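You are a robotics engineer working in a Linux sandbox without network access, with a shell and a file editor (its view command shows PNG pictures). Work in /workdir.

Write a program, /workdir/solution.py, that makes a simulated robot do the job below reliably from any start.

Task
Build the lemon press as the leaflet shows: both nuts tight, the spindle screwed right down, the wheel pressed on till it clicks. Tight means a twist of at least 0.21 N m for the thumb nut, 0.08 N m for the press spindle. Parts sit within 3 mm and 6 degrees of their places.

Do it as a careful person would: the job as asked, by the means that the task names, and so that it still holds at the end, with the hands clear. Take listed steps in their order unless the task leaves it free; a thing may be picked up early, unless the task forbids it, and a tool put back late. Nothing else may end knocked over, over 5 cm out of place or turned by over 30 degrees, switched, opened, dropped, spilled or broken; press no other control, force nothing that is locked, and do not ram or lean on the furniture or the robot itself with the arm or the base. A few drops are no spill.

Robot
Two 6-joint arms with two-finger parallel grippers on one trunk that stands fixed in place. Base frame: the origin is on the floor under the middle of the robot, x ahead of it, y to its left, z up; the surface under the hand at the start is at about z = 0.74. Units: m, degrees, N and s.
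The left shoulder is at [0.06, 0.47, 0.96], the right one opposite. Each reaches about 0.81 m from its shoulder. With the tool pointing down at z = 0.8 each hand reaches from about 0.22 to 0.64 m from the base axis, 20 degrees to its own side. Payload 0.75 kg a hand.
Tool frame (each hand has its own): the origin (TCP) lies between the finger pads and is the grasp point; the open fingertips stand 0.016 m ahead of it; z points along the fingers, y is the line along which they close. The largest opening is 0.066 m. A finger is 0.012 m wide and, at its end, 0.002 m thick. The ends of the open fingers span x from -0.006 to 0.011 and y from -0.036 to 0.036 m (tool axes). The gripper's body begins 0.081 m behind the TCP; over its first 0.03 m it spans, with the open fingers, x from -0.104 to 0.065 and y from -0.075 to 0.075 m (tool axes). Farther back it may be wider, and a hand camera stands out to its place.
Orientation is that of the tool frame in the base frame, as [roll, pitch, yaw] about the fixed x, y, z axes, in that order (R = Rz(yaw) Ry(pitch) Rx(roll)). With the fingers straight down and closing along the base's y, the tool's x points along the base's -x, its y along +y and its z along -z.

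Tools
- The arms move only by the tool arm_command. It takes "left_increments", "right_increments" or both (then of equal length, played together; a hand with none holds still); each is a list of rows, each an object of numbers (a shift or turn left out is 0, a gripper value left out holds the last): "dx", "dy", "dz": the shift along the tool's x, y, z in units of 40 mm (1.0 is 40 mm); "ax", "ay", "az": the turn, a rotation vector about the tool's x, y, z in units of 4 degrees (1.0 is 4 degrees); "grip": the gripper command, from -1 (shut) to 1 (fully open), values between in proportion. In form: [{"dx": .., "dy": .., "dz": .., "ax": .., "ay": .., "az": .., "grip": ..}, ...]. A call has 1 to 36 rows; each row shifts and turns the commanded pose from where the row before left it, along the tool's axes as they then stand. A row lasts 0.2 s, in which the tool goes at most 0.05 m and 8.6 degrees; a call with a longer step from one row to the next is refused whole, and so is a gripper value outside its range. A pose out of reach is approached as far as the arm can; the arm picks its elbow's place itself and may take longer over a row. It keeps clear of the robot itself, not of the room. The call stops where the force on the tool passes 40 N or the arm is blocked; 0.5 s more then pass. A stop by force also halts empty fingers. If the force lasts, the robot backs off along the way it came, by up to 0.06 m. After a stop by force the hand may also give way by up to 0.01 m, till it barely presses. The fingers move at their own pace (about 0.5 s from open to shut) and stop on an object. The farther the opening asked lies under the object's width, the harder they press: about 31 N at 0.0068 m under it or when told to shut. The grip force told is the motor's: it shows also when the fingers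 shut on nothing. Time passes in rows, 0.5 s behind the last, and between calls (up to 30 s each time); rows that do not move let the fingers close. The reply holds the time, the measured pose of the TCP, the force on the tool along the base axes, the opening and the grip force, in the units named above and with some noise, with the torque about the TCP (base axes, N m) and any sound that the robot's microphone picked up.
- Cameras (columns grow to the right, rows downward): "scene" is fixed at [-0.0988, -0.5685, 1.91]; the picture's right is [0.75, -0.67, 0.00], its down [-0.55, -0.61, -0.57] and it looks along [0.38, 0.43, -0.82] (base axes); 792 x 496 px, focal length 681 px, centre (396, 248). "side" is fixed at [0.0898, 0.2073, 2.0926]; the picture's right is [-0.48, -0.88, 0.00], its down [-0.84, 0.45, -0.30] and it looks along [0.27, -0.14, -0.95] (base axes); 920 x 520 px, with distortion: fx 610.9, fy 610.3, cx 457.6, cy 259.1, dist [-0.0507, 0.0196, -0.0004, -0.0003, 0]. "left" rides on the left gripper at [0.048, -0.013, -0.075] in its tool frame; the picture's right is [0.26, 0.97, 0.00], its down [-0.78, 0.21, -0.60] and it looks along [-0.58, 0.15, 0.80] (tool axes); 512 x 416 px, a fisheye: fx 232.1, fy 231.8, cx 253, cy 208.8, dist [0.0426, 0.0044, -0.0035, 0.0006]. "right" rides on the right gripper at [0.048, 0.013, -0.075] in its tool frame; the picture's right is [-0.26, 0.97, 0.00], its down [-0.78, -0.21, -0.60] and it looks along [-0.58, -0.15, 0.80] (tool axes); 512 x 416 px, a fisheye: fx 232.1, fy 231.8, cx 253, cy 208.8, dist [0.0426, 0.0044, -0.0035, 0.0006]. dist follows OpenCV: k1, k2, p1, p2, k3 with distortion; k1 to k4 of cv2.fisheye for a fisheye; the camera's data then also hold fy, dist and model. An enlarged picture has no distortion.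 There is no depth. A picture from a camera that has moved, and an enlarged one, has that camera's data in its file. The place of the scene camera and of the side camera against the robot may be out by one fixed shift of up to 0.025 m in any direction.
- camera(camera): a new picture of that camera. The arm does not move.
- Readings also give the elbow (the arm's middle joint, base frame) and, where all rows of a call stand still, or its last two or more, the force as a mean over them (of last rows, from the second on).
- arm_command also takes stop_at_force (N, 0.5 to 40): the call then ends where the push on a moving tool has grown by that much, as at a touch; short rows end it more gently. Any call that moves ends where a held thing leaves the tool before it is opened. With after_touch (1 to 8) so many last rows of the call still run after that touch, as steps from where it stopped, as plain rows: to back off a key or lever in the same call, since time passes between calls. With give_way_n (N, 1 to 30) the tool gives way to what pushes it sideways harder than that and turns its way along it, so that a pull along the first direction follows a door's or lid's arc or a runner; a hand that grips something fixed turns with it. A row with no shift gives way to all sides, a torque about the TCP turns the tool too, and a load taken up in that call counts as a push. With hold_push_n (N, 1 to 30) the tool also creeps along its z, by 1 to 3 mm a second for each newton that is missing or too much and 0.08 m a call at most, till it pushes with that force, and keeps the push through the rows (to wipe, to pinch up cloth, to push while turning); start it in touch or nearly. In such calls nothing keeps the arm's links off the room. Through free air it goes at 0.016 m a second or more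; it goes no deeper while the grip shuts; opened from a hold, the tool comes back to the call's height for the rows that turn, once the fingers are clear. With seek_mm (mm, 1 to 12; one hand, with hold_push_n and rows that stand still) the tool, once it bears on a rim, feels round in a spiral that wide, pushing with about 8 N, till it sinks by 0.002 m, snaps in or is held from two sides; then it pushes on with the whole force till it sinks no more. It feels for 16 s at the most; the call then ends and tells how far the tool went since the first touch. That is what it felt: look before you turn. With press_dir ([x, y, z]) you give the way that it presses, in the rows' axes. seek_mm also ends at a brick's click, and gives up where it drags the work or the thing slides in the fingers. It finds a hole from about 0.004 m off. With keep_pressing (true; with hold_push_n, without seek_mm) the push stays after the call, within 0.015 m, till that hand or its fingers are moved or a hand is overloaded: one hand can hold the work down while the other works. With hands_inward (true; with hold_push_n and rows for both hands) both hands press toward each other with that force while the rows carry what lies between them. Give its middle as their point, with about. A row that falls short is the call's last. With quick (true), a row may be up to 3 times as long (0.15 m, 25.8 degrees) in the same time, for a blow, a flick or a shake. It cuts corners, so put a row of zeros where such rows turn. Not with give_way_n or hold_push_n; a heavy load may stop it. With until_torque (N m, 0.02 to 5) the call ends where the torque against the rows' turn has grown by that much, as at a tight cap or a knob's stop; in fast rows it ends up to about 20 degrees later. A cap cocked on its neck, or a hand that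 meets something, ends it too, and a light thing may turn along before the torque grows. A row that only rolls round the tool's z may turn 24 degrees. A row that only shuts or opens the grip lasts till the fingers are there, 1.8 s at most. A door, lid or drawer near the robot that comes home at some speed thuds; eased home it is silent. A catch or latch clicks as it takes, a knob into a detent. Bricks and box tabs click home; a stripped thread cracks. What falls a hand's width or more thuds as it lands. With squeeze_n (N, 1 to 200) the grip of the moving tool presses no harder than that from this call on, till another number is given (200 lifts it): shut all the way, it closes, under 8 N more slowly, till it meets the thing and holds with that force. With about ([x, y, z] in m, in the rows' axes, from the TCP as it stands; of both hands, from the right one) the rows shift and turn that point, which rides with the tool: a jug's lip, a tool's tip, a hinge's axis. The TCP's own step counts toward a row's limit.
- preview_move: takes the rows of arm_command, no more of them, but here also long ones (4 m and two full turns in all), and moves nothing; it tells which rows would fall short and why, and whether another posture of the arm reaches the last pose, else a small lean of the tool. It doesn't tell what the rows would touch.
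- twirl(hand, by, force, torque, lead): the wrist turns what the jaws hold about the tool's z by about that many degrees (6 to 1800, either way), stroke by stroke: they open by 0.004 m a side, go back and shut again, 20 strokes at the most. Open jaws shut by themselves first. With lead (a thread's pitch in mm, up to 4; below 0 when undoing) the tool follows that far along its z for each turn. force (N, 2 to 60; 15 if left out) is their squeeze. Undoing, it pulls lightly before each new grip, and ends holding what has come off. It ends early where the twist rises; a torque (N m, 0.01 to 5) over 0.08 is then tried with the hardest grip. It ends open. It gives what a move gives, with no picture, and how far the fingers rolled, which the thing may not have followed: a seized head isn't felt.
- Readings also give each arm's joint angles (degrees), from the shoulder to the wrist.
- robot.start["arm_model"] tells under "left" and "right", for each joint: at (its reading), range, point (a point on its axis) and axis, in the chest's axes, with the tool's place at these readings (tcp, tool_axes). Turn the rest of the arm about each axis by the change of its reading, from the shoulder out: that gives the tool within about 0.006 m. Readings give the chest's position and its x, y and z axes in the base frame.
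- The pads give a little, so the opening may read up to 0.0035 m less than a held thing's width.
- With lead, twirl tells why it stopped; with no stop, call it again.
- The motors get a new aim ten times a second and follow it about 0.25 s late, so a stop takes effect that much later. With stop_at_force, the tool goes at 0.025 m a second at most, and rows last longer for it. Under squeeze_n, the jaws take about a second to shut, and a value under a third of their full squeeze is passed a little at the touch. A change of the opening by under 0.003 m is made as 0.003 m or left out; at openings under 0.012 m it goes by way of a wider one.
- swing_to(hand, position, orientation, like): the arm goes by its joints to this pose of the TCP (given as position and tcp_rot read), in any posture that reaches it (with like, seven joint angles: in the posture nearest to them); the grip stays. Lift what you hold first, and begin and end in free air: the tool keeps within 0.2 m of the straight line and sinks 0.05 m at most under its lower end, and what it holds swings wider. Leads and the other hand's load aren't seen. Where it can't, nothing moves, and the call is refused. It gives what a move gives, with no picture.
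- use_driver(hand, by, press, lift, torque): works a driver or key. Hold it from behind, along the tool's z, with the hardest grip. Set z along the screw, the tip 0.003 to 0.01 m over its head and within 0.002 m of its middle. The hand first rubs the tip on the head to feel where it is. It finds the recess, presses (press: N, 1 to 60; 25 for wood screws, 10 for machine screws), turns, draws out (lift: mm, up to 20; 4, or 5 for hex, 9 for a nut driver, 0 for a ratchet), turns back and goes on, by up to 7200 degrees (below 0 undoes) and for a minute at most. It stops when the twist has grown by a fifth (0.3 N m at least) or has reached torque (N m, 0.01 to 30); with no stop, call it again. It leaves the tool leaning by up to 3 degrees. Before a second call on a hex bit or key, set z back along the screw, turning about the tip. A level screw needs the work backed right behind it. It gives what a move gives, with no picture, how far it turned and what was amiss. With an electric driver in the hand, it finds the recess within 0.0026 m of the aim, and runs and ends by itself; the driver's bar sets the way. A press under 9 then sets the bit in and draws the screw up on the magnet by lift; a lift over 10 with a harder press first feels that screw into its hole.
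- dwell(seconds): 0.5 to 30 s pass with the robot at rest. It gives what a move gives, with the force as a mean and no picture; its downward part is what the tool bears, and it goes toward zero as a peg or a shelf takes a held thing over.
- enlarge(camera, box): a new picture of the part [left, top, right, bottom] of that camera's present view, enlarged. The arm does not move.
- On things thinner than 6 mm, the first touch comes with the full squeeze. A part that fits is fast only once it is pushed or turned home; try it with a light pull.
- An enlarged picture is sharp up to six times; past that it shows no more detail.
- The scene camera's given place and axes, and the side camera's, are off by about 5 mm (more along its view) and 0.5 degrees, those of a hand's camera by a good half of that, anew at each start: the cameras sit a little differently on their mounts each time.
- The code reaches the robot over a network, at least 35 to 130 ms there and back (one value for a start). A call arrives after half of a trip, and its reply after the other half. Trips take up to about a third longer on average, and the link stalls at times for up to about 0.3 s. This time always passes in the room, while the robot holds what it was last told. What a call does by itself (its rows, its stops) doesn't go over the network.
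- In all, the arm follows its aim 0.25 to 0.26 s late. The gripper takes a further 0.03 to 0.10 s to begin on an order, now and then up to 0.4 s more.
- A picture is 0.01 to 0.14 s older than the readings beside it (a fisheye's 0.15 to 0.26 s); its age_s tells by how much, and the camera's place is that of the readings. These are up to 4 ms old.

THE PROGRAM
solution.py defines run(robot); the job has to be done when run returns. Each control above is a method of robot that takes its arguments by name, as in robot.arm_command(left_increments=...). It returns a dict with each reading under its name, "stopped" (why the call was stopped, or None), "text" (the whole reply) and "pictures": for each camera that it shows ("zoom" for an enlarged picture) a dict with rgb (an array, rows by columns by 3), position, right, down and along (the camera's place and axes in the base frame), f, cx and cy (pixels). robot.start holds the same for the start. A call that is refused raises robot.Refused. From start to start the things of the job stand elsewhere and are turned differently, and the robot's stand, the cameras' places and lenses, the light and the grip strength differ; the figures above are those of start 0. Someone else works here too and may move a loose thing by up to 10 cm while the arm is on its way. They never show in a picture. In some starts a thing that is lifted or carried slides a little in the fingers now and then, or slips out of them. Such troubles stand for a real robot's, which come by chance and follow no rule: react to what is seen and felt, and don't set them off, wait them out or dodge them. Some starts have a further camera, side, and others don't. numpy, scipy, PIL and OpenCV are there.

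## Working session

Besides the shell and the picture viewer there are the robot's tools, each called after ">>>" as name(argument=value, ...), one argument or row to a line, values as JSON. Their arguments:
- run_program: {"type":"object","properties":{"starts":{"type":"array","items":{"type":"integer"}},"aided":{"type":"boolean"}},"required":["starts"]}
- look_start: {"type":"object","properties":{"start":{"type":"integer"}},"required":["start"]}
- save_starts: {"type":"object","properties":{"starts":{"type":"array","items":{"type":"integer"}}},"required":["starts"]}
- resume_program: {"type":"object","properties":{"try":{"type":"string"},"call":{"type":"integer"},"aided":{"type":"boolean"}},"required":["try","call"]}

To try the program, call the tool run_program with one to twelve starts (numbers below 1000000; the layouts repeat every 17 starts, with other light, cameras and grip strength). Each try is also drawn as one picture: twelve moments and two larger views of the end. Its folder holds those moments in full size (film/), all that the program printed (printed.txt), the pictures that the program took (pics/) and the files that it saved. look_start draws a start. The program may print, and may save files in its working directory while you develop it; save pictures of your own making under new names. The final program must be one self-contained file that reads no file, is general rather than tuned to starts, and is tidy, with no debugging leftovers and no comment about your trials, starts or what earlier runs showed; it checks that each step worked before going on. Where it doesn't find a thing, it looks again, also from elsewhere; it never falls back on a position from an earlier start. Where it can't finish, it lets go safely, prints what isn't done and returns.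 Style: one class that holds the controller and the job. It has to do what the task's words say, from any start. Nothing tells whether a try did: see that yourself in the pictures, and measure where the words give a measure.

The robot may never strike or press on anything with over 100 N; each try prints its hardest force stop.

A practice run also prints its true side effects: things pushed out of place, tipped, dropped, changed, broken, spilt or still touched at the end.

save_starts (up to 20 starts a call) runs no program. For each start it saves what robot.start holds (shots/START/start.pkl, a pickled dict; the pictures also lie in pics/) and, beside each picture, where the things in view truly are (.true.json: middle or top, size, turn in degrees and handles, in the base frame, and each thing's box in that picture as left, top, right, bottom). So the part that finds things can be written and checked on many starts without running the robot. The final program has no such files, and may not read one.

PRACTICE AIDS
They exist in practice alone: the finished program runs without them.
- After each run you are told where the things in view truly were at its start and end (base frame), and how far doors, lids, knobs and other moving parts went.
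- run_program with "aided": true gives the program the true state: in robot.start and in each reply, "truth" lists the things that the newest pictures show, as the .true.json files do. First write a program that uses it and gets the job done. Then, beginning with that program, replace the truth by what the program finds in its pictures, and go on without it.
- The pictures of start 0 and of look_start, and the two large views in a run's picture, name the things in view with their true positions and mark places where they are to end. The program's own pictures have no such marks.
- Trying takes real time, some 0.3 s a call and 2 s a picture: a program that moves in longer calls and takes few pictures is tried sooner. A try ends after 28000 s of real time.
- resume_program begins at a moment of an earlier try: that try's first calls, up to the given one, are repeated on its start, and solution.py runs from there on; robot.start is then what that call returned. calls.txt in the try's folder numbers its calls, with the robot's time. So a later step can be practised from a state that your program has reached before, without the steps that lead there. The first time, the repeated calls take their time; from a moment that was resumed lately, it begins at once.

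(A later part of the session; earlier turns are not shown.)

>>> run_program(
  starts=[51,52,53,54,56,57,60,63,66,67],
)

```text
start 51: the program ran to its end; ended at 1364 s after 917 calls; force stops 0; side effects: none; picture: runs/021_start51/film.png
truly, at the start (base frame, m): press base middle [0.472, -0.002, 0.808], turned -91.0 degrees; juice pan middle [0.352, -0.215, 0.75], turned -93.0 degrees; stave middle [0.392, 0.359, 0.777], turned -98.0 degrees; stave middle [0.388, 0.325, 0.777], turned -98.0 degrees; stave middle [0.383, 0.291, 0.777], turned -98.0 degrees; stave middle [0.378, 0.258, 0.777], turned -98.0 degrees; stave middle [0.374, 0.224, 0.777], turned -98.0 degrees; stave middle [0.444, 0.352, 0.777], turned -98.0 degrees; stave middle [0.439, 0.318, 0.777], turned -98.0 degrees; stave middle [0.435, 0.284, 0.777], turned -98.0 degrees; stave middle [0.43, 0.251, 0.777], turned -98.0 degrees; stave middle [0.425, 0.217, 0.777], turned -98.0 degrees; spacer tube middle [0.652, -0.284, 0.792], turned -102.0 degrees; spacer tube middle [0.641, -0.338, 0.792], turned -102.0 degrees; hoop middle [0.54, 0.233, 0.747], turned -82.0 degrees; press ram middle [0.587, 0.356, 0.774], turned 172.0 degrees
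truly, at the end (base frame, m): press base middle [0.378, 0.035, 0.808], turned -88.0 degrees; juice pan middle [0.365, 0.034, 0.762], turned -89.0 degrees; stave middle [0.411, 0.012, 0.788], turned -125.0 degrees; stave middle [0.392, -0.003, 0.788], turned -161.0 degrees; stave middle [0.367, -0.004, 0.788], turned -16.0 degrees; stave middle [0.347, 0.01, 0.788], turned -53.0 degrees; stave middle [0.338, 0.034, 0.788], turned -88.0 degrees; stave middle [0.345, 0.057, 0.788], turned -125.0 degrees; stave middle [0.365, 0.072, 0.788], turned -161.0 degrees; stave middle [0.39, 0.073, 0.788], turned -17.0 degrees; stave middle [0.41, 0.059, 0.788], turned -52.0 degrees; stave middle [0.418, 0.036, 0.788], turned -89.0 degrees; spacer tube middle [0.376, 0.127, 0.798], turned -29.0 degrees; spacer tube middle [0.381, -0.058, 0.798], turned -58.0 degrees; hoop middle [0.378, 0.035, 0.815], turned -108.0 degrees; press ram middle [0.378, 0.034, 0.802], turned 128.0 degrees
DONE
peak MB 271
real 1633 robot 1364.0

start 52: the program ran to its end; ended at 1482 s after 945 calls; force stops 0; side effects: none; picture: runs/021_start52/film.png
truly, at the start (base frame, m): press base middle [0.467, 0.124, 0.808], turned -87.0 degrees; juice pan middle [0.346, -0.123, 0.75], turned 103.0 degrees; stave middle [0.296, 0.436, 0.777], turned -94.0 degrees; stave middle [0.294, 0.402, 0.777], turned -94.0 degrees; stave middle [0.292, 0.368, 0.777], turned -94.0 degrees; stave middle [0.289, 0.334, 0.777], turned -94.0 degrees; stave middle [0.287, 0.3, 0.777], turned -94.0 degrees; stave middle [0.348, 0.432, 0.777], turned -94.0 degrees; stave middle [0.346, 0.398, 0.777], turned -94.0 degrees; stave middle [0.343, 0.365, 0.777], turned -94.0 degrees; stave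 middle [0.341, 0.331, 0.777], turned -94.0 degrees; stave middle [0.339, 0.297, 0.777], turned -94.0 degrees; spacer tube middle [0.591, -0.131, 0.792], turned -89.0 degrees; spacer tube middle [0.592, -0.186, 0.792], turned -89.0 degrees; hoop middle [0.483, 0.375, 0.747], turned -80.0 degrees; press ram middle [0.625, 0.464, 0.774], turned 156.0 degrees
truly, at the end (base frame, m): press base middle [0.335, 0.021, 0.808], turned -92.0 degrees; juice pan middle [0.322, 0.022, 0.762], turned -92.0 degrees; stave middle [0.366, -0.003, 0.788], turned -128.0 degrees; stave middle [0.346, -0.017, 0.788], turned -165.0 degrees; stave middle [0.321, -0.015, 0.788], turned -20.0 degrees; stave middle [0.302, -0.001, 0.788], turned -56.0 degrees; stave middle [0.295, 0.023, 0.788], turned -92.0 degrees; stave middle [0.303, 0.047, 0.788], turned -128.0 degrees; stave middle [0.324, 0.06, 0.788], turned -164.0 degrees; stave middle [0.348, 0.059, 0.788], turned -20.0 degrees; stave middle [0.367, 0.044, 0.788], turned -56.0 degrees; stave middle [0.375, 0.02, 0.788], turned -92.0 degrees; spacer tube middle [0.338, 0.115, 0.798], turned -61.0 degrees; spacer tube middle [0.333, -0.071, 0.798], turned -62.0 degrees; hoop middle [0.334, 0.021, 0.815], turned -130.0 degrees; press ram middle [0.336, 0.02, 0.802], turned 95.0 degrees
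DONE
peak MB 279
real 1769 robot 1482.3

start 53: the program ran to its end; ended at 1766 s after 1135 calls; force stops 0; side effects: press nut0 on the floor; picture: runs/021_start53/film.png
truly, at the start (base frame, m): press base middle [0.478, 0.066, 0.808], turned -92.0 degrees; juice pan middle [0.385, -0.155, 0.75], turned -89.0 degrees; stave middle [0.289, 0.386, 0.777], turned -76.0 degrees; stave middle [0.298, 0.353, 0.777], turned -76.0 degrees; stave middle [0.306, 0.32, 0.777], turned -76.0 degrees; stave middle [0.314, 0.287, 0.777], turned -76.0 degrees; stave middle [0.323, 0.254, 0.777], turned -76.0 degrees; stave middle [0.34, 0.399, 0.777], turned -76.0 degrees; stave middle [0.348, 0.366, 0.777], turned -76.0 degrees; stave middle [0.356, 0.333, 0.777], turned -76.0 degrees; stave middle [0.365, 0.3, 0.777], turned -76.0 degrees; stave middle [0.373, 0.267, 0.777], turned -76.0 degrees; spacer tube middle [0.595, -0.161, 0.792], turned -82.0 degrees; spacer tube middle [0.602, -0.216, 0.792], turned -82.0 degrees; hoop middle [0.488, 0.328, 0.747], turned -37.0 degrees; press ram middle [0.631, 0.422, 0.774], turned 47.0 degrees
truly, at the end (base frame, m): press base middle [0.334, 0.058, 0.808], turned -90.0 degrees; juice pan middle [0.321, 0.058, 0.762], turned -91.0 degrees; stave middle [0.366, 0.034, 0.788], turned -127.0 degrees; stave middle [0.346, 0.02, 0.788], turned 17.0 degrees; stave middle [0.321, 0.02, 0.788], turned -19.0 degrees; stave middle [0.302, 0.035, 0.788], turned -55.0 degrees; stave middle [0.294, 0.058, 0.788], turned -88.0 degrees; stave middle [0.302, 0.082, 0.788], turned -127.0 degrees; stave middle [0.323, 0.096, 0.788], turned 17.0 degrees; stave middle [0.347, 0.096, 0.788], turned -19.0 degrees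; stave middle [0.367, 0.081, 0.788], turned -55.0 degrees; stave middle [0.375, 0.057, 0.788], turned -91.0 degrees; spacer tube middle [0.335, 0.151, 0.798], turned -34.0 degrees; spacer tube middle [0.334, -0.035, 0.798], turned -45.0 degrees; hoop middle [0.335, 0.058, 0.815], turned -81.0 degrees; press ram middle [0.335, 0.056, 0.802], turned 3.0 degrees
EXC fit_nuts Trouble('the nut cannot be found')
peak MB 279
real 2278 robot 1766.3

start 54: the program ran to its end; ended at 1375 s after 921 calls; force stops 0; side effects: none; picture: runs/021_start54/film.png
truly, at the start (base frame, m): press base middle [0.457, 0.071, 0.808], turned -97.0 degrees; juice pan middle [0.404, -0.213, 0.75], turned -60.0 degrees; stave middle [0.304, 0.418, 0.777], turned -86.0 degrees; stave middle [0.306, 0.384, 0.777], turned -86.0 degrees; stave middle [0.308, 0.35, 0.777], turned -86.0 degrees; stave middle [0.311, 0.316, 0.777], turned -86.0 degrees; stave middle [0.313, 0.282, 0.777], turned -86.0 degrees; stave middle [0.356, 0.421, 0.777], turned -86.0 degrees; stave middle [0.358, 0.387, 0.777], turned -86.0 degrees; stave middle [0.36, 0.354, 0.777], turned -86.0 degrees; stave middle [0.362, 0.32, 0.777], turned -86.0 degrees; stave middle [0.365, 0.286, 0.777], turned -86.0 degrees; spacer tube middle [0.647, -0.188, 0.792], turned -61.0 degrees; spacer tube middle [0.674, -0.236, 0.792], turned -61.0 degrees; hoop middle [0.488, 0.261, 0.747], turned -92.0 degrees; press ram middle [0.476, 0.422, 0.774], turned 33.0 degrees
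truly, at the end (base frame, m): press base middle [0.329, 0.017, 0.808], turned -90.0 degrees; juice pan middle [0.317, 0.017, 0.762], turned -91.0 degrees; stave middle [0.362, -0.007, 0.788], turned -127.0 degrees; stave middle [0.342, -0.021, 0.788], turned -162.0 degrees; stave middle [0.317, -0.021, 0.788], turned -18.0 degrees; stave middle [0.297, -0.006, 0.788], turned -54.0 degrees; stave middle [0.29, 0.018, 0.788], turned -91.0 degrees; stave middle [0.298, 0.041, 0.788], turned -127.0 degrees; stave middle [0.318, 0.055, 0.788], turned -163.0 degrees; stave middle [0.343, 0.055, 0.788], turned -19.0 degrees; stave middle [0.363, 0.04, 0.788], turned -55.0 degrees; stave middle [0.37, 0.017, 0.788], turned -91.0 degrees; spacer tube middle [0.33, 0.111, 0.798], turned -16.0 degrees; spacer tube middle [0.329, -0.075, 0.798], turned -46.0 degrees; hoop middle [0.329, 0.018, 0.815], turned -121.0 degrees; press ram middle [0.331, 0.016, 0.802], turned -12.0 degrees
DONE
peak MB 274
real 1694 robot 1375.1

start 56: the program ran to its end; ended at 1379 s after 915 calls; force stops 0; side effects: none; picture: runs/021_start56/film.png
truly, at the start (base frame, m): press base middle [0.446, 0.052, 0.808], turned -87.0 degrees; juice pan middle [0.362, -0.186, 0.75], turned -92.0 degrees; stave middle [0.355, 0.379, 0.777], turned -90.0 degrees; stave middle [0.355, 0.345, 0.777], turned -90.0 degrees; stave middle [0.354, 0.311, 0.777], turned -90.0 degrees; stave middle [0.354, 0.277, 0.777], turned -90.0 degrees; stave middle [0.354, 0.243, 0.777], turned -90.0 degrees; stave middle [0.407, 0.379, 0.777], turned -90.0 degrees; stave middle [0.407, 0.345, 0.777], turned -90.0 degrees; stave middle [0.406, 0.311, 0.777], turned -90.0 degrees; stave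 middle [0.406, 0.277, 0.777], turned -90.0 degrees; stave middle [0.406, 0.243, 0.777], turned -90.0 degrees; spacer tube middle [0.666, -0.169, 0.792], turned -90.0 degrees; spacer tube middle [0.666, -0.224, 0.792], turned -90.0 degrees; hoop middle [0.506, 0.256, 0.747], turned 83.0 degrees; press ram middle [0.567, 0.446, 0.774], turned 46.0 degrees
truly, at the end (base frame, m): press base middle [0.335, 0.026, 0.808], turned -90.0 degrees; juice pan middle [0.323, 0.026, 0.762], turned -90.0 degrees; stave middle [0.368, 0.003, 0.788], turned -126.0 degrees; stave middle [0.348, -0.013, 0.788], turned -162.0 degrees; stave middle [0.323, -0.013, 0.788], turned -18.0 degrees; stave middle [0.304, 0.002, 0.788], turned -54.0 degrees; stave middle [0.296, 0.026, 0.788], turned -90.0 degrees; stave middle [0.304, 0.049, 0.788], turned -126.0 degrees; stave middle [0.323, 0.064, 0.788], turned -163.0 degrees; stave middle [0.348, 0.064, 0.788], turned -21.0 degrees; stave middle [0.368, 0.049, 0.788], turned -54.0 degrees; stave middle [0.376, 0.025, 0.788], turned -90.0 degrees; spacer tube middle [0.335, 0.12, 0.798], turned -60.0 degrees; spacer tube middle [0.335, -0.067, 0.798], turned -75.0 degrees; hoop middle [0.334, 0.025, 0.815], turned 56.0 degrees; press ram middle [0.336, 0.026, 0.802], turned -13.0 degrees
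DONE
peak MB 275
real 1636 robot 1378.5

start 57: the program ran to its end; ended at 1528 s after 1046 calls; force stops 0; side effects: none; picture: runs/021_start57/film.png
truly, at the start (base frame, m): press base middle [0.513, -0.034, 0.808], turned -87.0 degrees; juice pan middle [0.423, -0.256, 0.75], turned -76.0 degrees; stave middle [0.348, 0.265, 0.777], turned -89.0 degrees; stave middle [0.349, 0.231, 0.777], turned -89.0 degrees; stave middle [0.35, 0.197, 0.777], turned -89.0 degrees; stave middle [0.35, 0.163, 0.777], turned -89.0 degrees; stave middle [0.351, 0.129, 0.777], turned -89.0 degrees; stave middle [0.4, 0.267, 0.777], turned -89.0 degrees; stave middle [0.401, 0.233, 0.777], turned -89.0 degrees; stave middle [0.402, 0.199, 0.777], turned -89.0 degrees; stave middle [0.402, 0.165, 0.777], turned -89.0 degrees; stave middle [0.403, 0.131, 0.777], turned -89.0 degrees; spacer tube middle [0.661, -0.319, 0.792], turned -94.0 degrees; spacer tube middle [0.657, -0.374, 0.792], turned -94.0 degrees; hoop middle [0.532, 0.188, 0.747], turned -63.0 degrees; press ram middle [0.628, 0.332, 0.774], turned -6.0 degrees
truly, at the end (base frame, m): press base middle [0.353, -0.016, 0.808], turned -90.0 degrees; juice pan middle [0.34, -0.016, 0.762], turned -90.0 degrees; stave middle [0.385, -0.039, 0.788], turned -126.0 degrees; stave middle [0.365, -0.054, 0.788], turned -162.0 degrees; stave middle [0.34, -0.054, 0.788], turned -18.0 degrees; stave middle [0.321, -0.039, 0.788], turned -54.0 degrees; stave middle [0.313, -0.016, 0.788], turned -90.0 degrees; stave middle [0.321, 0.008, 0.788], turned -127.0 degrees; stave middle [0.341, 0.022, 0.788], turned 17.0 degrees; stave middle [0.366, 0.022, 0.788], turned -18.0 degrees; stave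 middle [0.386, 0.007, 0.788], turned -54.0 degrees; stave middle [0.393, -0.016, 0.788], turned -91.0 degrees; spacer tube middle [0.354, 0.078, 0.798], turned -46.0 degrees; spacer tube middle [0.353, -0.109, 0.798], turned -45.0 degrees; hoop middle [0.352, -0.015, 0.815], turned -95.0 degrees; press ram middle [0.354, -0.017, 0.802], turned 11.0 degrees
DONE
peak MB 280
real 1820 robot 1528.1

start 60: the program ran to its end; ended at 1420 s after 908 calls; force stops 0; side effects: none; picture: runs/021_start60/film.png
truly, at the start (base frame, m): press base middle [0.45, 0.055, 0.808], turned -88.0 degrees; juice pan middle [0.365, -0.183, 0.75], turned -89.0 degrees; stave middle [0.317, 0.383, 0.777], turned -95.0 degrees; stave middle [0.313, 0.349, 0.777], turned -95.0 degrees; stave middle [0.31, 0.315, 0.777], turned -95.0 degrees; stave middle [0.307, 0.281, 0.777], turned -95.0 degrees; stave middle [0.304, 0.247, 0.777], turned -95.0 degrees; stave middle [0.368, 0.378, 0.777], turned -95.0 degrees; stave middle [0.365, 0.344, 0.777], turned -95.0 degrees; stave middle [0.362, 0.31, 0.777], turned -95.0 degrees; stave middle [0.359, 0.276, 0.777], turned -95.0 degrees; stave middle [0.356, 0.242, 0.777], turned -95.0 degrees; spacer tube middle [0.631, -0.181, 0.792], turned -70.0 degrees; spacer tube middle [0.65, -0.232, 0.792], turned -70.0 degrees; hoop middle [0.502, 0.294, 0.747], turned 75.0 degrees; press ram middle [0.544, 0.431, 0.774], turned -117.0 degrees
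truly, at the end (base frame, m): press base middle [0.331, 0.031, 0.808], turned -91.0 degrees; juice pan middle [0.319, 0.031, 0.762], turned -91.0 degrees; stave middle [0.364, 0.007, 0.788], turned -127.0 degrees; stave middle [0.343, -0.008, 0.788], turned -163.0 degrees; stave middle [0.319, -0.007, 0.788], turned -19.0 degrees; stave middle [0.299, 0.008, 0.788], turned -55.0 degrees; stave middle [0.292, 0.032, 0.788], turned -91.0 degrees; stave middle [0.3, 0.055, 0.788], turned -128.0 degrees; stave middle [0.32, 0.069, 0.788], turned -163.0 degrees; stave middle [0.345, 0.069, 0.788], turned -20.0 degrees; stave middle [0.364, 0.053, 0.788], turned -55.0 degrees; stave middle [0.371, 0.03, 0.788], turned -91.0 degrees; spacer tube middle [0.334, 0.125, 0.798], turned -32.0 degrees; spacer tube middle [0.329, -0.061, 0.798], turned -46.0 degrees; hoop middle [0.333, 0.031, 0.815], turned 45.0 degrees; press ram middle [0.332, 0.031, 0.802], turned -178.0 degrees
DONE
peak MB 286
real 1687 robot 1419.9

start 63: the program ran to its end; ended at 1439 s after 970 calls; force stops 0; side effects: none; picture: runs/021_start63/film.png
truly, at the start (base frame, m): press base middle [0.471, 0.071, 0.808], turned -100.0 degrees; juice pan middle [0.367, -0.226, 0.75], turned -104.0 degrees; stave middle [0.337, 0.378, 0.777], turned -90.0 degrees; stave middle [0.337, 0.344, 0.777], turned -90.0 degrees; stave middle [0.337, 0.31, 0.777], turned -90.0 degrees; stave middle [0.337, 0.276, 0.777], turned -90.0 degrees; stave middle [0.337, 0.242, 0.777], turned -90.0 degrees; stave middle [0.389, 0.378, 0.777], turned -90.0 degrees; stave middle [0.389, 0.344, 0.777], turned -90.0 degrees; stave middle [0.389, 0.31, 0.777], turned -90.0 degrees; stave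 middle [0.389, 0.276, 0.777], turned -90.0 degrees; stave middle [0.389, 0.242, 0.777], turned -90.0 degrees; spacer tube middle [0.678, -0.172, 0.792], turned -115.0 degrees; spacer tube middle [0.655, -0.222, 0.792], turned -115.0 degrees; hoop middle [0.506, 0.287, 0.747], turned 96.0 degrees; press ram middle [0.435, 0.451, 0.774], turned 93.0 degrees
truly, at the end (base frame, m): press base middle [0.334, 0.011, 0.808], turned -90.0 degrees; juice pan middle [0.32, 0.011, 0.762], turned -90.0 degrees; stave middle [0.366, -0.012, 0.788], turned -126.0 degrees; stave middle [0.346, -0.027, 0.788], turned -162.0 degrees; stave middle [0.321, -0.026, 0.788], turned -18.0 degrees; stave middle [0.301, -0.012, 0.788], turned -54.0 degrees; stave middle [0.293, 0.011, 0.788], turned -90.0 degrees; stave middle [0.301, 0.035, 0.788], turned -126.0 degrees; stave middle [0.321, 0.049, 0.788], turned -162.0 degrees; stave middle [0.346, 0.049, 0.788], turned -21.0 degrees; stave middle [0.366, 0.035, 0.788], turned -54.0 degrees; stave middle [0.373, 0.011, 0.788], turned -90.0 degrees; spacer tube middle [0.334, 0.105, 0.798], turned -91.0 degrees; spacer tube middle [0.334, -0.082, 0.798], turned -61.0 degrees; hoop middle [0.333, 0.012, 0.815], turned 68.0 degrees; press ram middle [0.334, 0.01, 0.802], turned 33.0 degrees
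DONE
peak MB 284
real 1700 robot 1438.7

start 66: the program ran to its end; ended at 1334 s after 895 calls; force stops 0; side effects: none; picture: runs/021_start66/film.png
truly, at the start (base frame, m): press base middle [0.431, -0.02, 0.808], turned -84.0 degrees; juice pan middle [0.369, -0.267, 0.75], turned -96.0 degrees; stave middle [0.333, 0.301, 0.777], turned -105.0 degrees; stave middle [0.324, 0.269, 0.777], turned -105.0 degrees; stave middle [0.315, 0.236, 0.777], turned -105.0 degrees; stave middle [0.306, 0.203, 0.777], turned -105.0 degrees; stave middle [0.297, 0.17, 0.777], turned -105.0 degrees; stave middle [0.383, 0.288, 0.777], turned -105.0 degrees; stave middle [0.374, 0.255, 0.777], turned -105.0 degrees; stave middle [0.365, 0.222, 0.777], turned -105.0 degrees; stave middle [0.356, 0.189, 0.777], turned -105.0 degrees; stave middle [0.347, 0.157, 0.777], turned -105.0 degrees; spacer tube middle [0.69, -0.241, 0.792], turned -76.0 degrees; spacer tube middle [0.704, -0.295, 0.792], turned -76.0 degrees; hoop middle [0.482, 0.205, 0.747], turned -93.0 degrees; press ram middle [0.525, 0.327, 0.774], turned -170.0 degrees
truly, at the end (base frame, m): press base middle [0.331, -0.008, 0.808], turned -90.0 degrees; juice pan middle [0.318, -0.008, 0.762], turned -90.0 degrees; stave middle [0.363, -0.032, 0.788], turned -126.0 degrees; stave middle [0.343, -0.047, 0.788], turned -163.0 degrees; stave middle [0.318, -0.047, 0.788], turned -18.0 degrees; stave middle [0.299, -0.032, 0.788], turned -54.0 degrees; stave middle [0.291, -0.008, 0.788], turned -90.0 degrees; stave middle [0.299, 0.015, 0.788], turned -126.0 degrees; stave middle [0.319, 0.029, 0.788], turned -162.0 degrees; stave middle [0.343, 0.029, 0.788], turned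 -18.0 degrees; stave middle [0.364, 0.015, 0.788], turned -54.0 degrees; stave middle [0.371, -0.009, 0.788], turned -90.0 degrees; spacer tube middle [0.331, 0.085, 0.798], turned -30.0 degrees; spacer tube middle [0.331, -0.102, 0.798], turned 0.0 degrees; hoop middle [0.332, -0.009, 0.815], turned -126.0 degrees; press ram middle [0.331, -0.009, 0.802], turned 145.0 degrees
DONE
peak MB 262
real 1670 robot 1334.3

start 67: the program ran to its end; ended at 839 s after 537 calls; force stops 0; side effects: none; picture: runs/021_start67/film.png
truly, at the start (base frame, m): press base middle [0.46, 0.122, 0.808], turned 100.0 degrees; juice pan middle [0.373, -0.131, 0.75], turned 141.0 degrees; stave middle [0.29, 0.435, 0.777], turned -78.0 degrees; stave middle [0.297, 0.402, 0.777], turned -78.0 degrees; stave middle [0.304, 0.369, 0.777], turned -78.0 degrees; stave middle [0.311, 0.335, 0.777], turned -78.0 degrees; stave middle [0.318, 0.302, 0.777], turned -78.0 degrees; stave middle [0.341, 0.446, 0.777], turned -78.0 degrees; stave middle [0.348, 0.413, 0.777], turned -78.0 degrees; stave middle [0.355, 0.379, 0.777], turned -78.0 degrees; stave middle [0.362, 0.346, 0.777], turned -78.0 degrees; stave middle [0.369, 0.313, 0.777], turned -78.0 degrees; spacer tube middle [0.596, -0.113, 0.792], turned -87.0 degrees; spacer tube middle [0.599, -0.167, 0.792], turned -87.0 degrees; hoop middle [0.487, 0.374, 0.747], turned -93.0 degrees; press ram middle [0.558, 0.493, 0.774], turned -107.0 degrees
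truly, at the end (base frame, m): press base middle [0.331, 0.013, 0.808], turned 88.0 degrees; juice pan middle [0.318, 0.013, 0.762], turned -93.0 degrees; stave middle [0.363, -0.013, 0.788], turned -128.0 degrees; stave middle [0.341, -0.026, 0.788], turned -164.0 degrees; stave middle [0.317, -0.025, 0.788], turned -21.0 degrees; stave middle [0.298, -0.009, 0.788], turned -57.0 degrees; stave middle [0.293, 0.014, 0.788], turned -93.0 degrees; stave middle [0.3, 0.038, 0.788], turned -129.0 degrees; stave middle [0.32, 0.051, 0.788], turned -165.0 degrees; stave middle [0.345, 0.05, 0.788], turned -21.0 degrees; stave middle [0.364, 0.035, 0.788], turned -57.0 degrees; stave middle [0.371, 0.011, 0.788], turned -92.0 degrees; spacer tube middle [0.384, -0.294, 0.749], turned 62.0 degrees; spacer tube middle [0.598, -0.168, 0.792], turned -86.0 degrees; hoop middle [0.331, 0.012, 0.816], turned -140.0 degrees; press ram middle [0.331, 0.013, 0.802], turned -169.0 degrees
EXC fit_tubes Trouble('the tube cannot be found')
peak MB 266
real 1023 robot 839.2
```

```bash
cd /workdir && ls runs | tail -12 && wc -l src/*.py
```

```text
020_start45
020_start47
021_start51
021_start52
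021_start53
021_start54
021_start56
021_start57
021_start60
021_start63
021_start66
021_start67
   148 src/10_geometry.py
   301 src/20_shapes.py
    47 src/25_grasps.py
   161 src/30_belief.py
   189 src/40_vision.py
   197 src/45_find.py
   146 src/50_motion.py
   214 src/55_plan.py
   301 src/60_handling.py
    97 src/65_screw.py
   284 src/70_job.py
  2085 total
```

```bash
cd /workdir && for d in runs/021_*; do echo "== $d"; grep "TROUBLE\|search \|=====\|EXC" $d/log.txt | cut -c1-200; done
```

```text
== runs/021_start51
===== survey 0 t 0 real 0 cpu 1
===== fit_pan 32 t 50.2 real 229 cpu 44
===== fit_staves 131 t 226.0 real 389 cpu 58
===== fit_hoop 384 t 555.7 real 727 cpu 84
===== fit_ram 404 t 585.6 real 769 cpu 90
===== fit_tubes 437 t 630.5 real 823 cpu 95
===== fit_beam 495 t 715.2 real 922 cpu 104
===== fit_nuts 523 t 752.7 real 962 cpu 107
===== fit_spindle 745 t 1098.1 real 1337 cpu 122
===== fit_wheel 877 t 1305.2 real 1565 cpu 129
===== stand_down 915 t 1358.6 real 1629 cpu 134
== runs/021_start52
===== survey 0 t 0 real 0 cpu 1
===== fit_pan 32 t 51.6 real 209 cpu 45
  TROUBLE travel the arm was stopped: stopped in row 19 (left hand): the held thing left the tool; the commanded pose is now the measured one
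 [45 t104]> search nut
===== fit_staves 156 t 288.7 real 439 cpu 65
===== fit_hoop 404 t 629.3 real 804 cpu 94
===== fit_ram 428 t 668.5 real 853 cpu 102
===== fit_tubes 454 t 711.3 real 904 cpu 107
===== fit_beam 507 t 786.4 real 993 cpu 115
===== fit_nuts 536 t 825.7 real 1041 cpu 119
===== fit_spindle 757 t 1188.7 real 1435 cpu 134
===== fit_wheel 908 t 1427.9 real 1704 cpu 145
===== stand_down 943 t 1477.0 real 1767 cpu 149
== runs/021_start53
===== survey 0 t 0 real 0 cpu 1
===== fit_pan 32 t 48.3 real 219 cpu 45
  TROUBLE travel the arm was stopped: stopped in row 6 (left hand): the held thing left the tool; the commanded pose is now the measured one
 [43 t96]> search nut
===== fit_staves 147 t 241.5 real 415 cpu 65
===== fit_hoop 381 t 533.7 real 738 cpu 92
===== fit_ram 410 t 576.9 real 790 cpu 100
===== fit_tubes 442 t 621.3 real 848 cpu 108
===== fit_beam 504 t 704.1 real 948 cpu 116
  TROUBLE close_in the beam is not where it was
 [507 t709]> search beam
 TROUBLE put_in the beam sticks on its way in
===== fit_nuts 552 t 767.5 real 1027 cpu 124
 TROUBLE screw_home the nut is not tight
 TROUBLE screw_home the nut is not tight
 TROUBLE screw_home the nut does not come to its stop
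 TROUBLE screw_home the nut does not come to its stop
 TROUBLE take_thread the nut is not on its thread
 [1072 t1663]> search nut
  TROUBLE search the nut cannot be found
== runs/021_start54
===== survey 0 t 0 real 0 cpu 1
===== fit_pan 32 t 49.8 real 213 cpu 43
    TROUBLE close_in the nut is not where it was
 [35 t88]> search nut
===== fit_staves 123 t 218.9 real 377 cpu 57
===== fit_hoop 385 t 563.5 real 746 cpu 84
===== fit_ram 406 t 597.4 real 790 cpu 92
===== fit_tubes 438 t 641.2 real 849 cpu 98
===== fit_beam 499 t 727.8 real 955 cpu 106
===== fit_nuts 524 t 765.0 real 996 cpu 110
===== fit_spindle 753 t 1120.0 real 1405 cpu 125
===== fit_wheel 890 t 1326.8 real 1639 cpu 132
===== stand_down 919 t 1369.8 real 1691 cpu 137
== runs/021_start56
===== survey 0 t 0 real 0 cpu 1
===== fit_pan 32 t 50.1 real 213 cpu 43
===== fit_staves 148 t 250.2 real 392 cpu 59
===== fit_hoop 385 t 559.4 real 719 cpu 85
===== fit_ram 405 t 595.6 real 767 cpu 94
===== fit_tubes 430 t 632.9 real 807 cpu 98
===== fit_beam 494 t 722.1 real 909 cpu 106
===== fit_nuts 521 t 759.4 real 954 cpu 109
===== fit_spindle 748 t 1119.1 real 1352 cpu 125
===== fit_wheel 881 t 1328.1 real 1577 cpu 132
===== stand_down 913 t 1373.0 real 1633 cpu 136
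== runs/021_start57
===== survey 0 t 0 real 0 cpu 1
===== fit_pan 32 t 50.5 real 229 cpu 45
===== fit_staves 130 t 225.8 real 391 cpu 58
===== fit_hoop 368 t 551.3 real 735 cpu 86
===== fit_ram 392 t 585.4 real 780 cpu 91
 TROUBLE put_in the ram does not go in
 TROUBLE put_in the ram has turned in the fingers
===== fit_tubes 555 t 785.9 real 1016 cpu 109
===== fit_beam 615 t 871.6 real 1105 cpu 116
===== fit_nuts 639 t 904.3 real 1139 cpu 119
===== fit_spindle 881 t 1276.0 real 1525 cpu 132
===== fit_wheel 1008 t 1474.5 real 1759 cpu 139
===== stand_down 1044 t 1523.0 real 1817 cpu 143
== runs/021_start60
===== survey 0 t 0 real 0 cpu 1
===== fit_pan 32 t 51.0 real 234 cpu 46
===== fit_staves 128 t 232.5 real 401 cpu 65
===== fit_hoop 370 t 570.1 real 748 cpu 92
===== fit_ram 393 t 608.8 real 800 cpu 101
===== fit_tubes 418 t 649.2 real 846 cpu 106
===== fit_beam 476 t 732.6 real 938 cpu 114
TROUBLE travel the arm was stopped: stopped in row 7 (right hand): the held thing left the tool; the commanded pose is now the measured one
 [489 t752]> search beam
===== fit_nuts 520 t 797.8 real 1014 cpu 123
===== fit_spindle 746 t 1163.2 real 1409 cpu 138
===== fit_wheel 878 t 1374.8 real 1637 cpu 146
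===== stand_down 906 t 1414.6 real 1684 cpu 149
== runs/021_start63
===== survey 0 t 0 real 0 cpu 1
===== fit_pan 32 t 49.3 real 211 cpu 44
===== fit_staves 127 t 223.0 real 367 cpu 59
 TROUBLE put_in the stave is not in the fingers as it should be
 [280 t421]> search stave
 TROUBLE put_in the stave is not in the fingers as it should be
 [318 t474]> search stave
===== fit_hoop 450 t 651.0 real 807 cpu 95
===== fit_ram 473 t 685.8 real 852 cpu 103
===== fit_tubes 500 t 726.5 real 900 cpu 108
===== fit_beam 560 t 810.8 real 998 cpu 115
===== fit_nuts 585 t 844.6 real 1040 cpu 119
===== fit_spindle 801 t 1188.3 real 1420 cpu 134
===== fit_wheel 936 t 1388.9 real 1636 cpu 141
===== stand_down 968 t 1433.5 real 1697 cpu 145
== runs/021_start66
===== survey 0 t 0 real 0 cpu 1
===== fit_pan 32 t 49.4 real 220 cpu 44
===== fit_staves 132 t 224.4 real 386 cpu 57
===== fit_hoop 366 t 537.5 real 723 cpu 83
===== fit_ram 388 t 568.7 real 765 cpu 89
===== fit_tubes 412 t 605.0 real 806 cpu 94
===== fit_beam 476 t 698.1 real 918 cpu 102
===== fit_nuts 504 t 734.7 real 956 cpu 106
===== fit_spindle 724 t 1076.8 real 1364 cpu 120
===== fit_wheel 855 t 1277.5 real 1603 cpu 128
===== stand_down 893 t 1329.2 real 1667 cpu 133
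== runs/021_start67
===== survey 0 t 0 real 0 cpu 1
===== fit_pan 32 t 49.6 real 226 cpu 44
===== fit_staves 163 t 286.0 real 441 cpu 62
===== fit_hoop 412 t 629.6 real 800 cpu 89
===== fit_ram 435 t 666.8 real 844 cpu 97
===== fit_tubes 461 t 707.5 real 890 cpu 102
TROUBLE travel the arm was stopped: stopped in row 7 (right hand): the held thing left the tool; the commanded pose is now the measured one
 [473 t728]> search tube
  TROUBLE search the tube cannot be found
```

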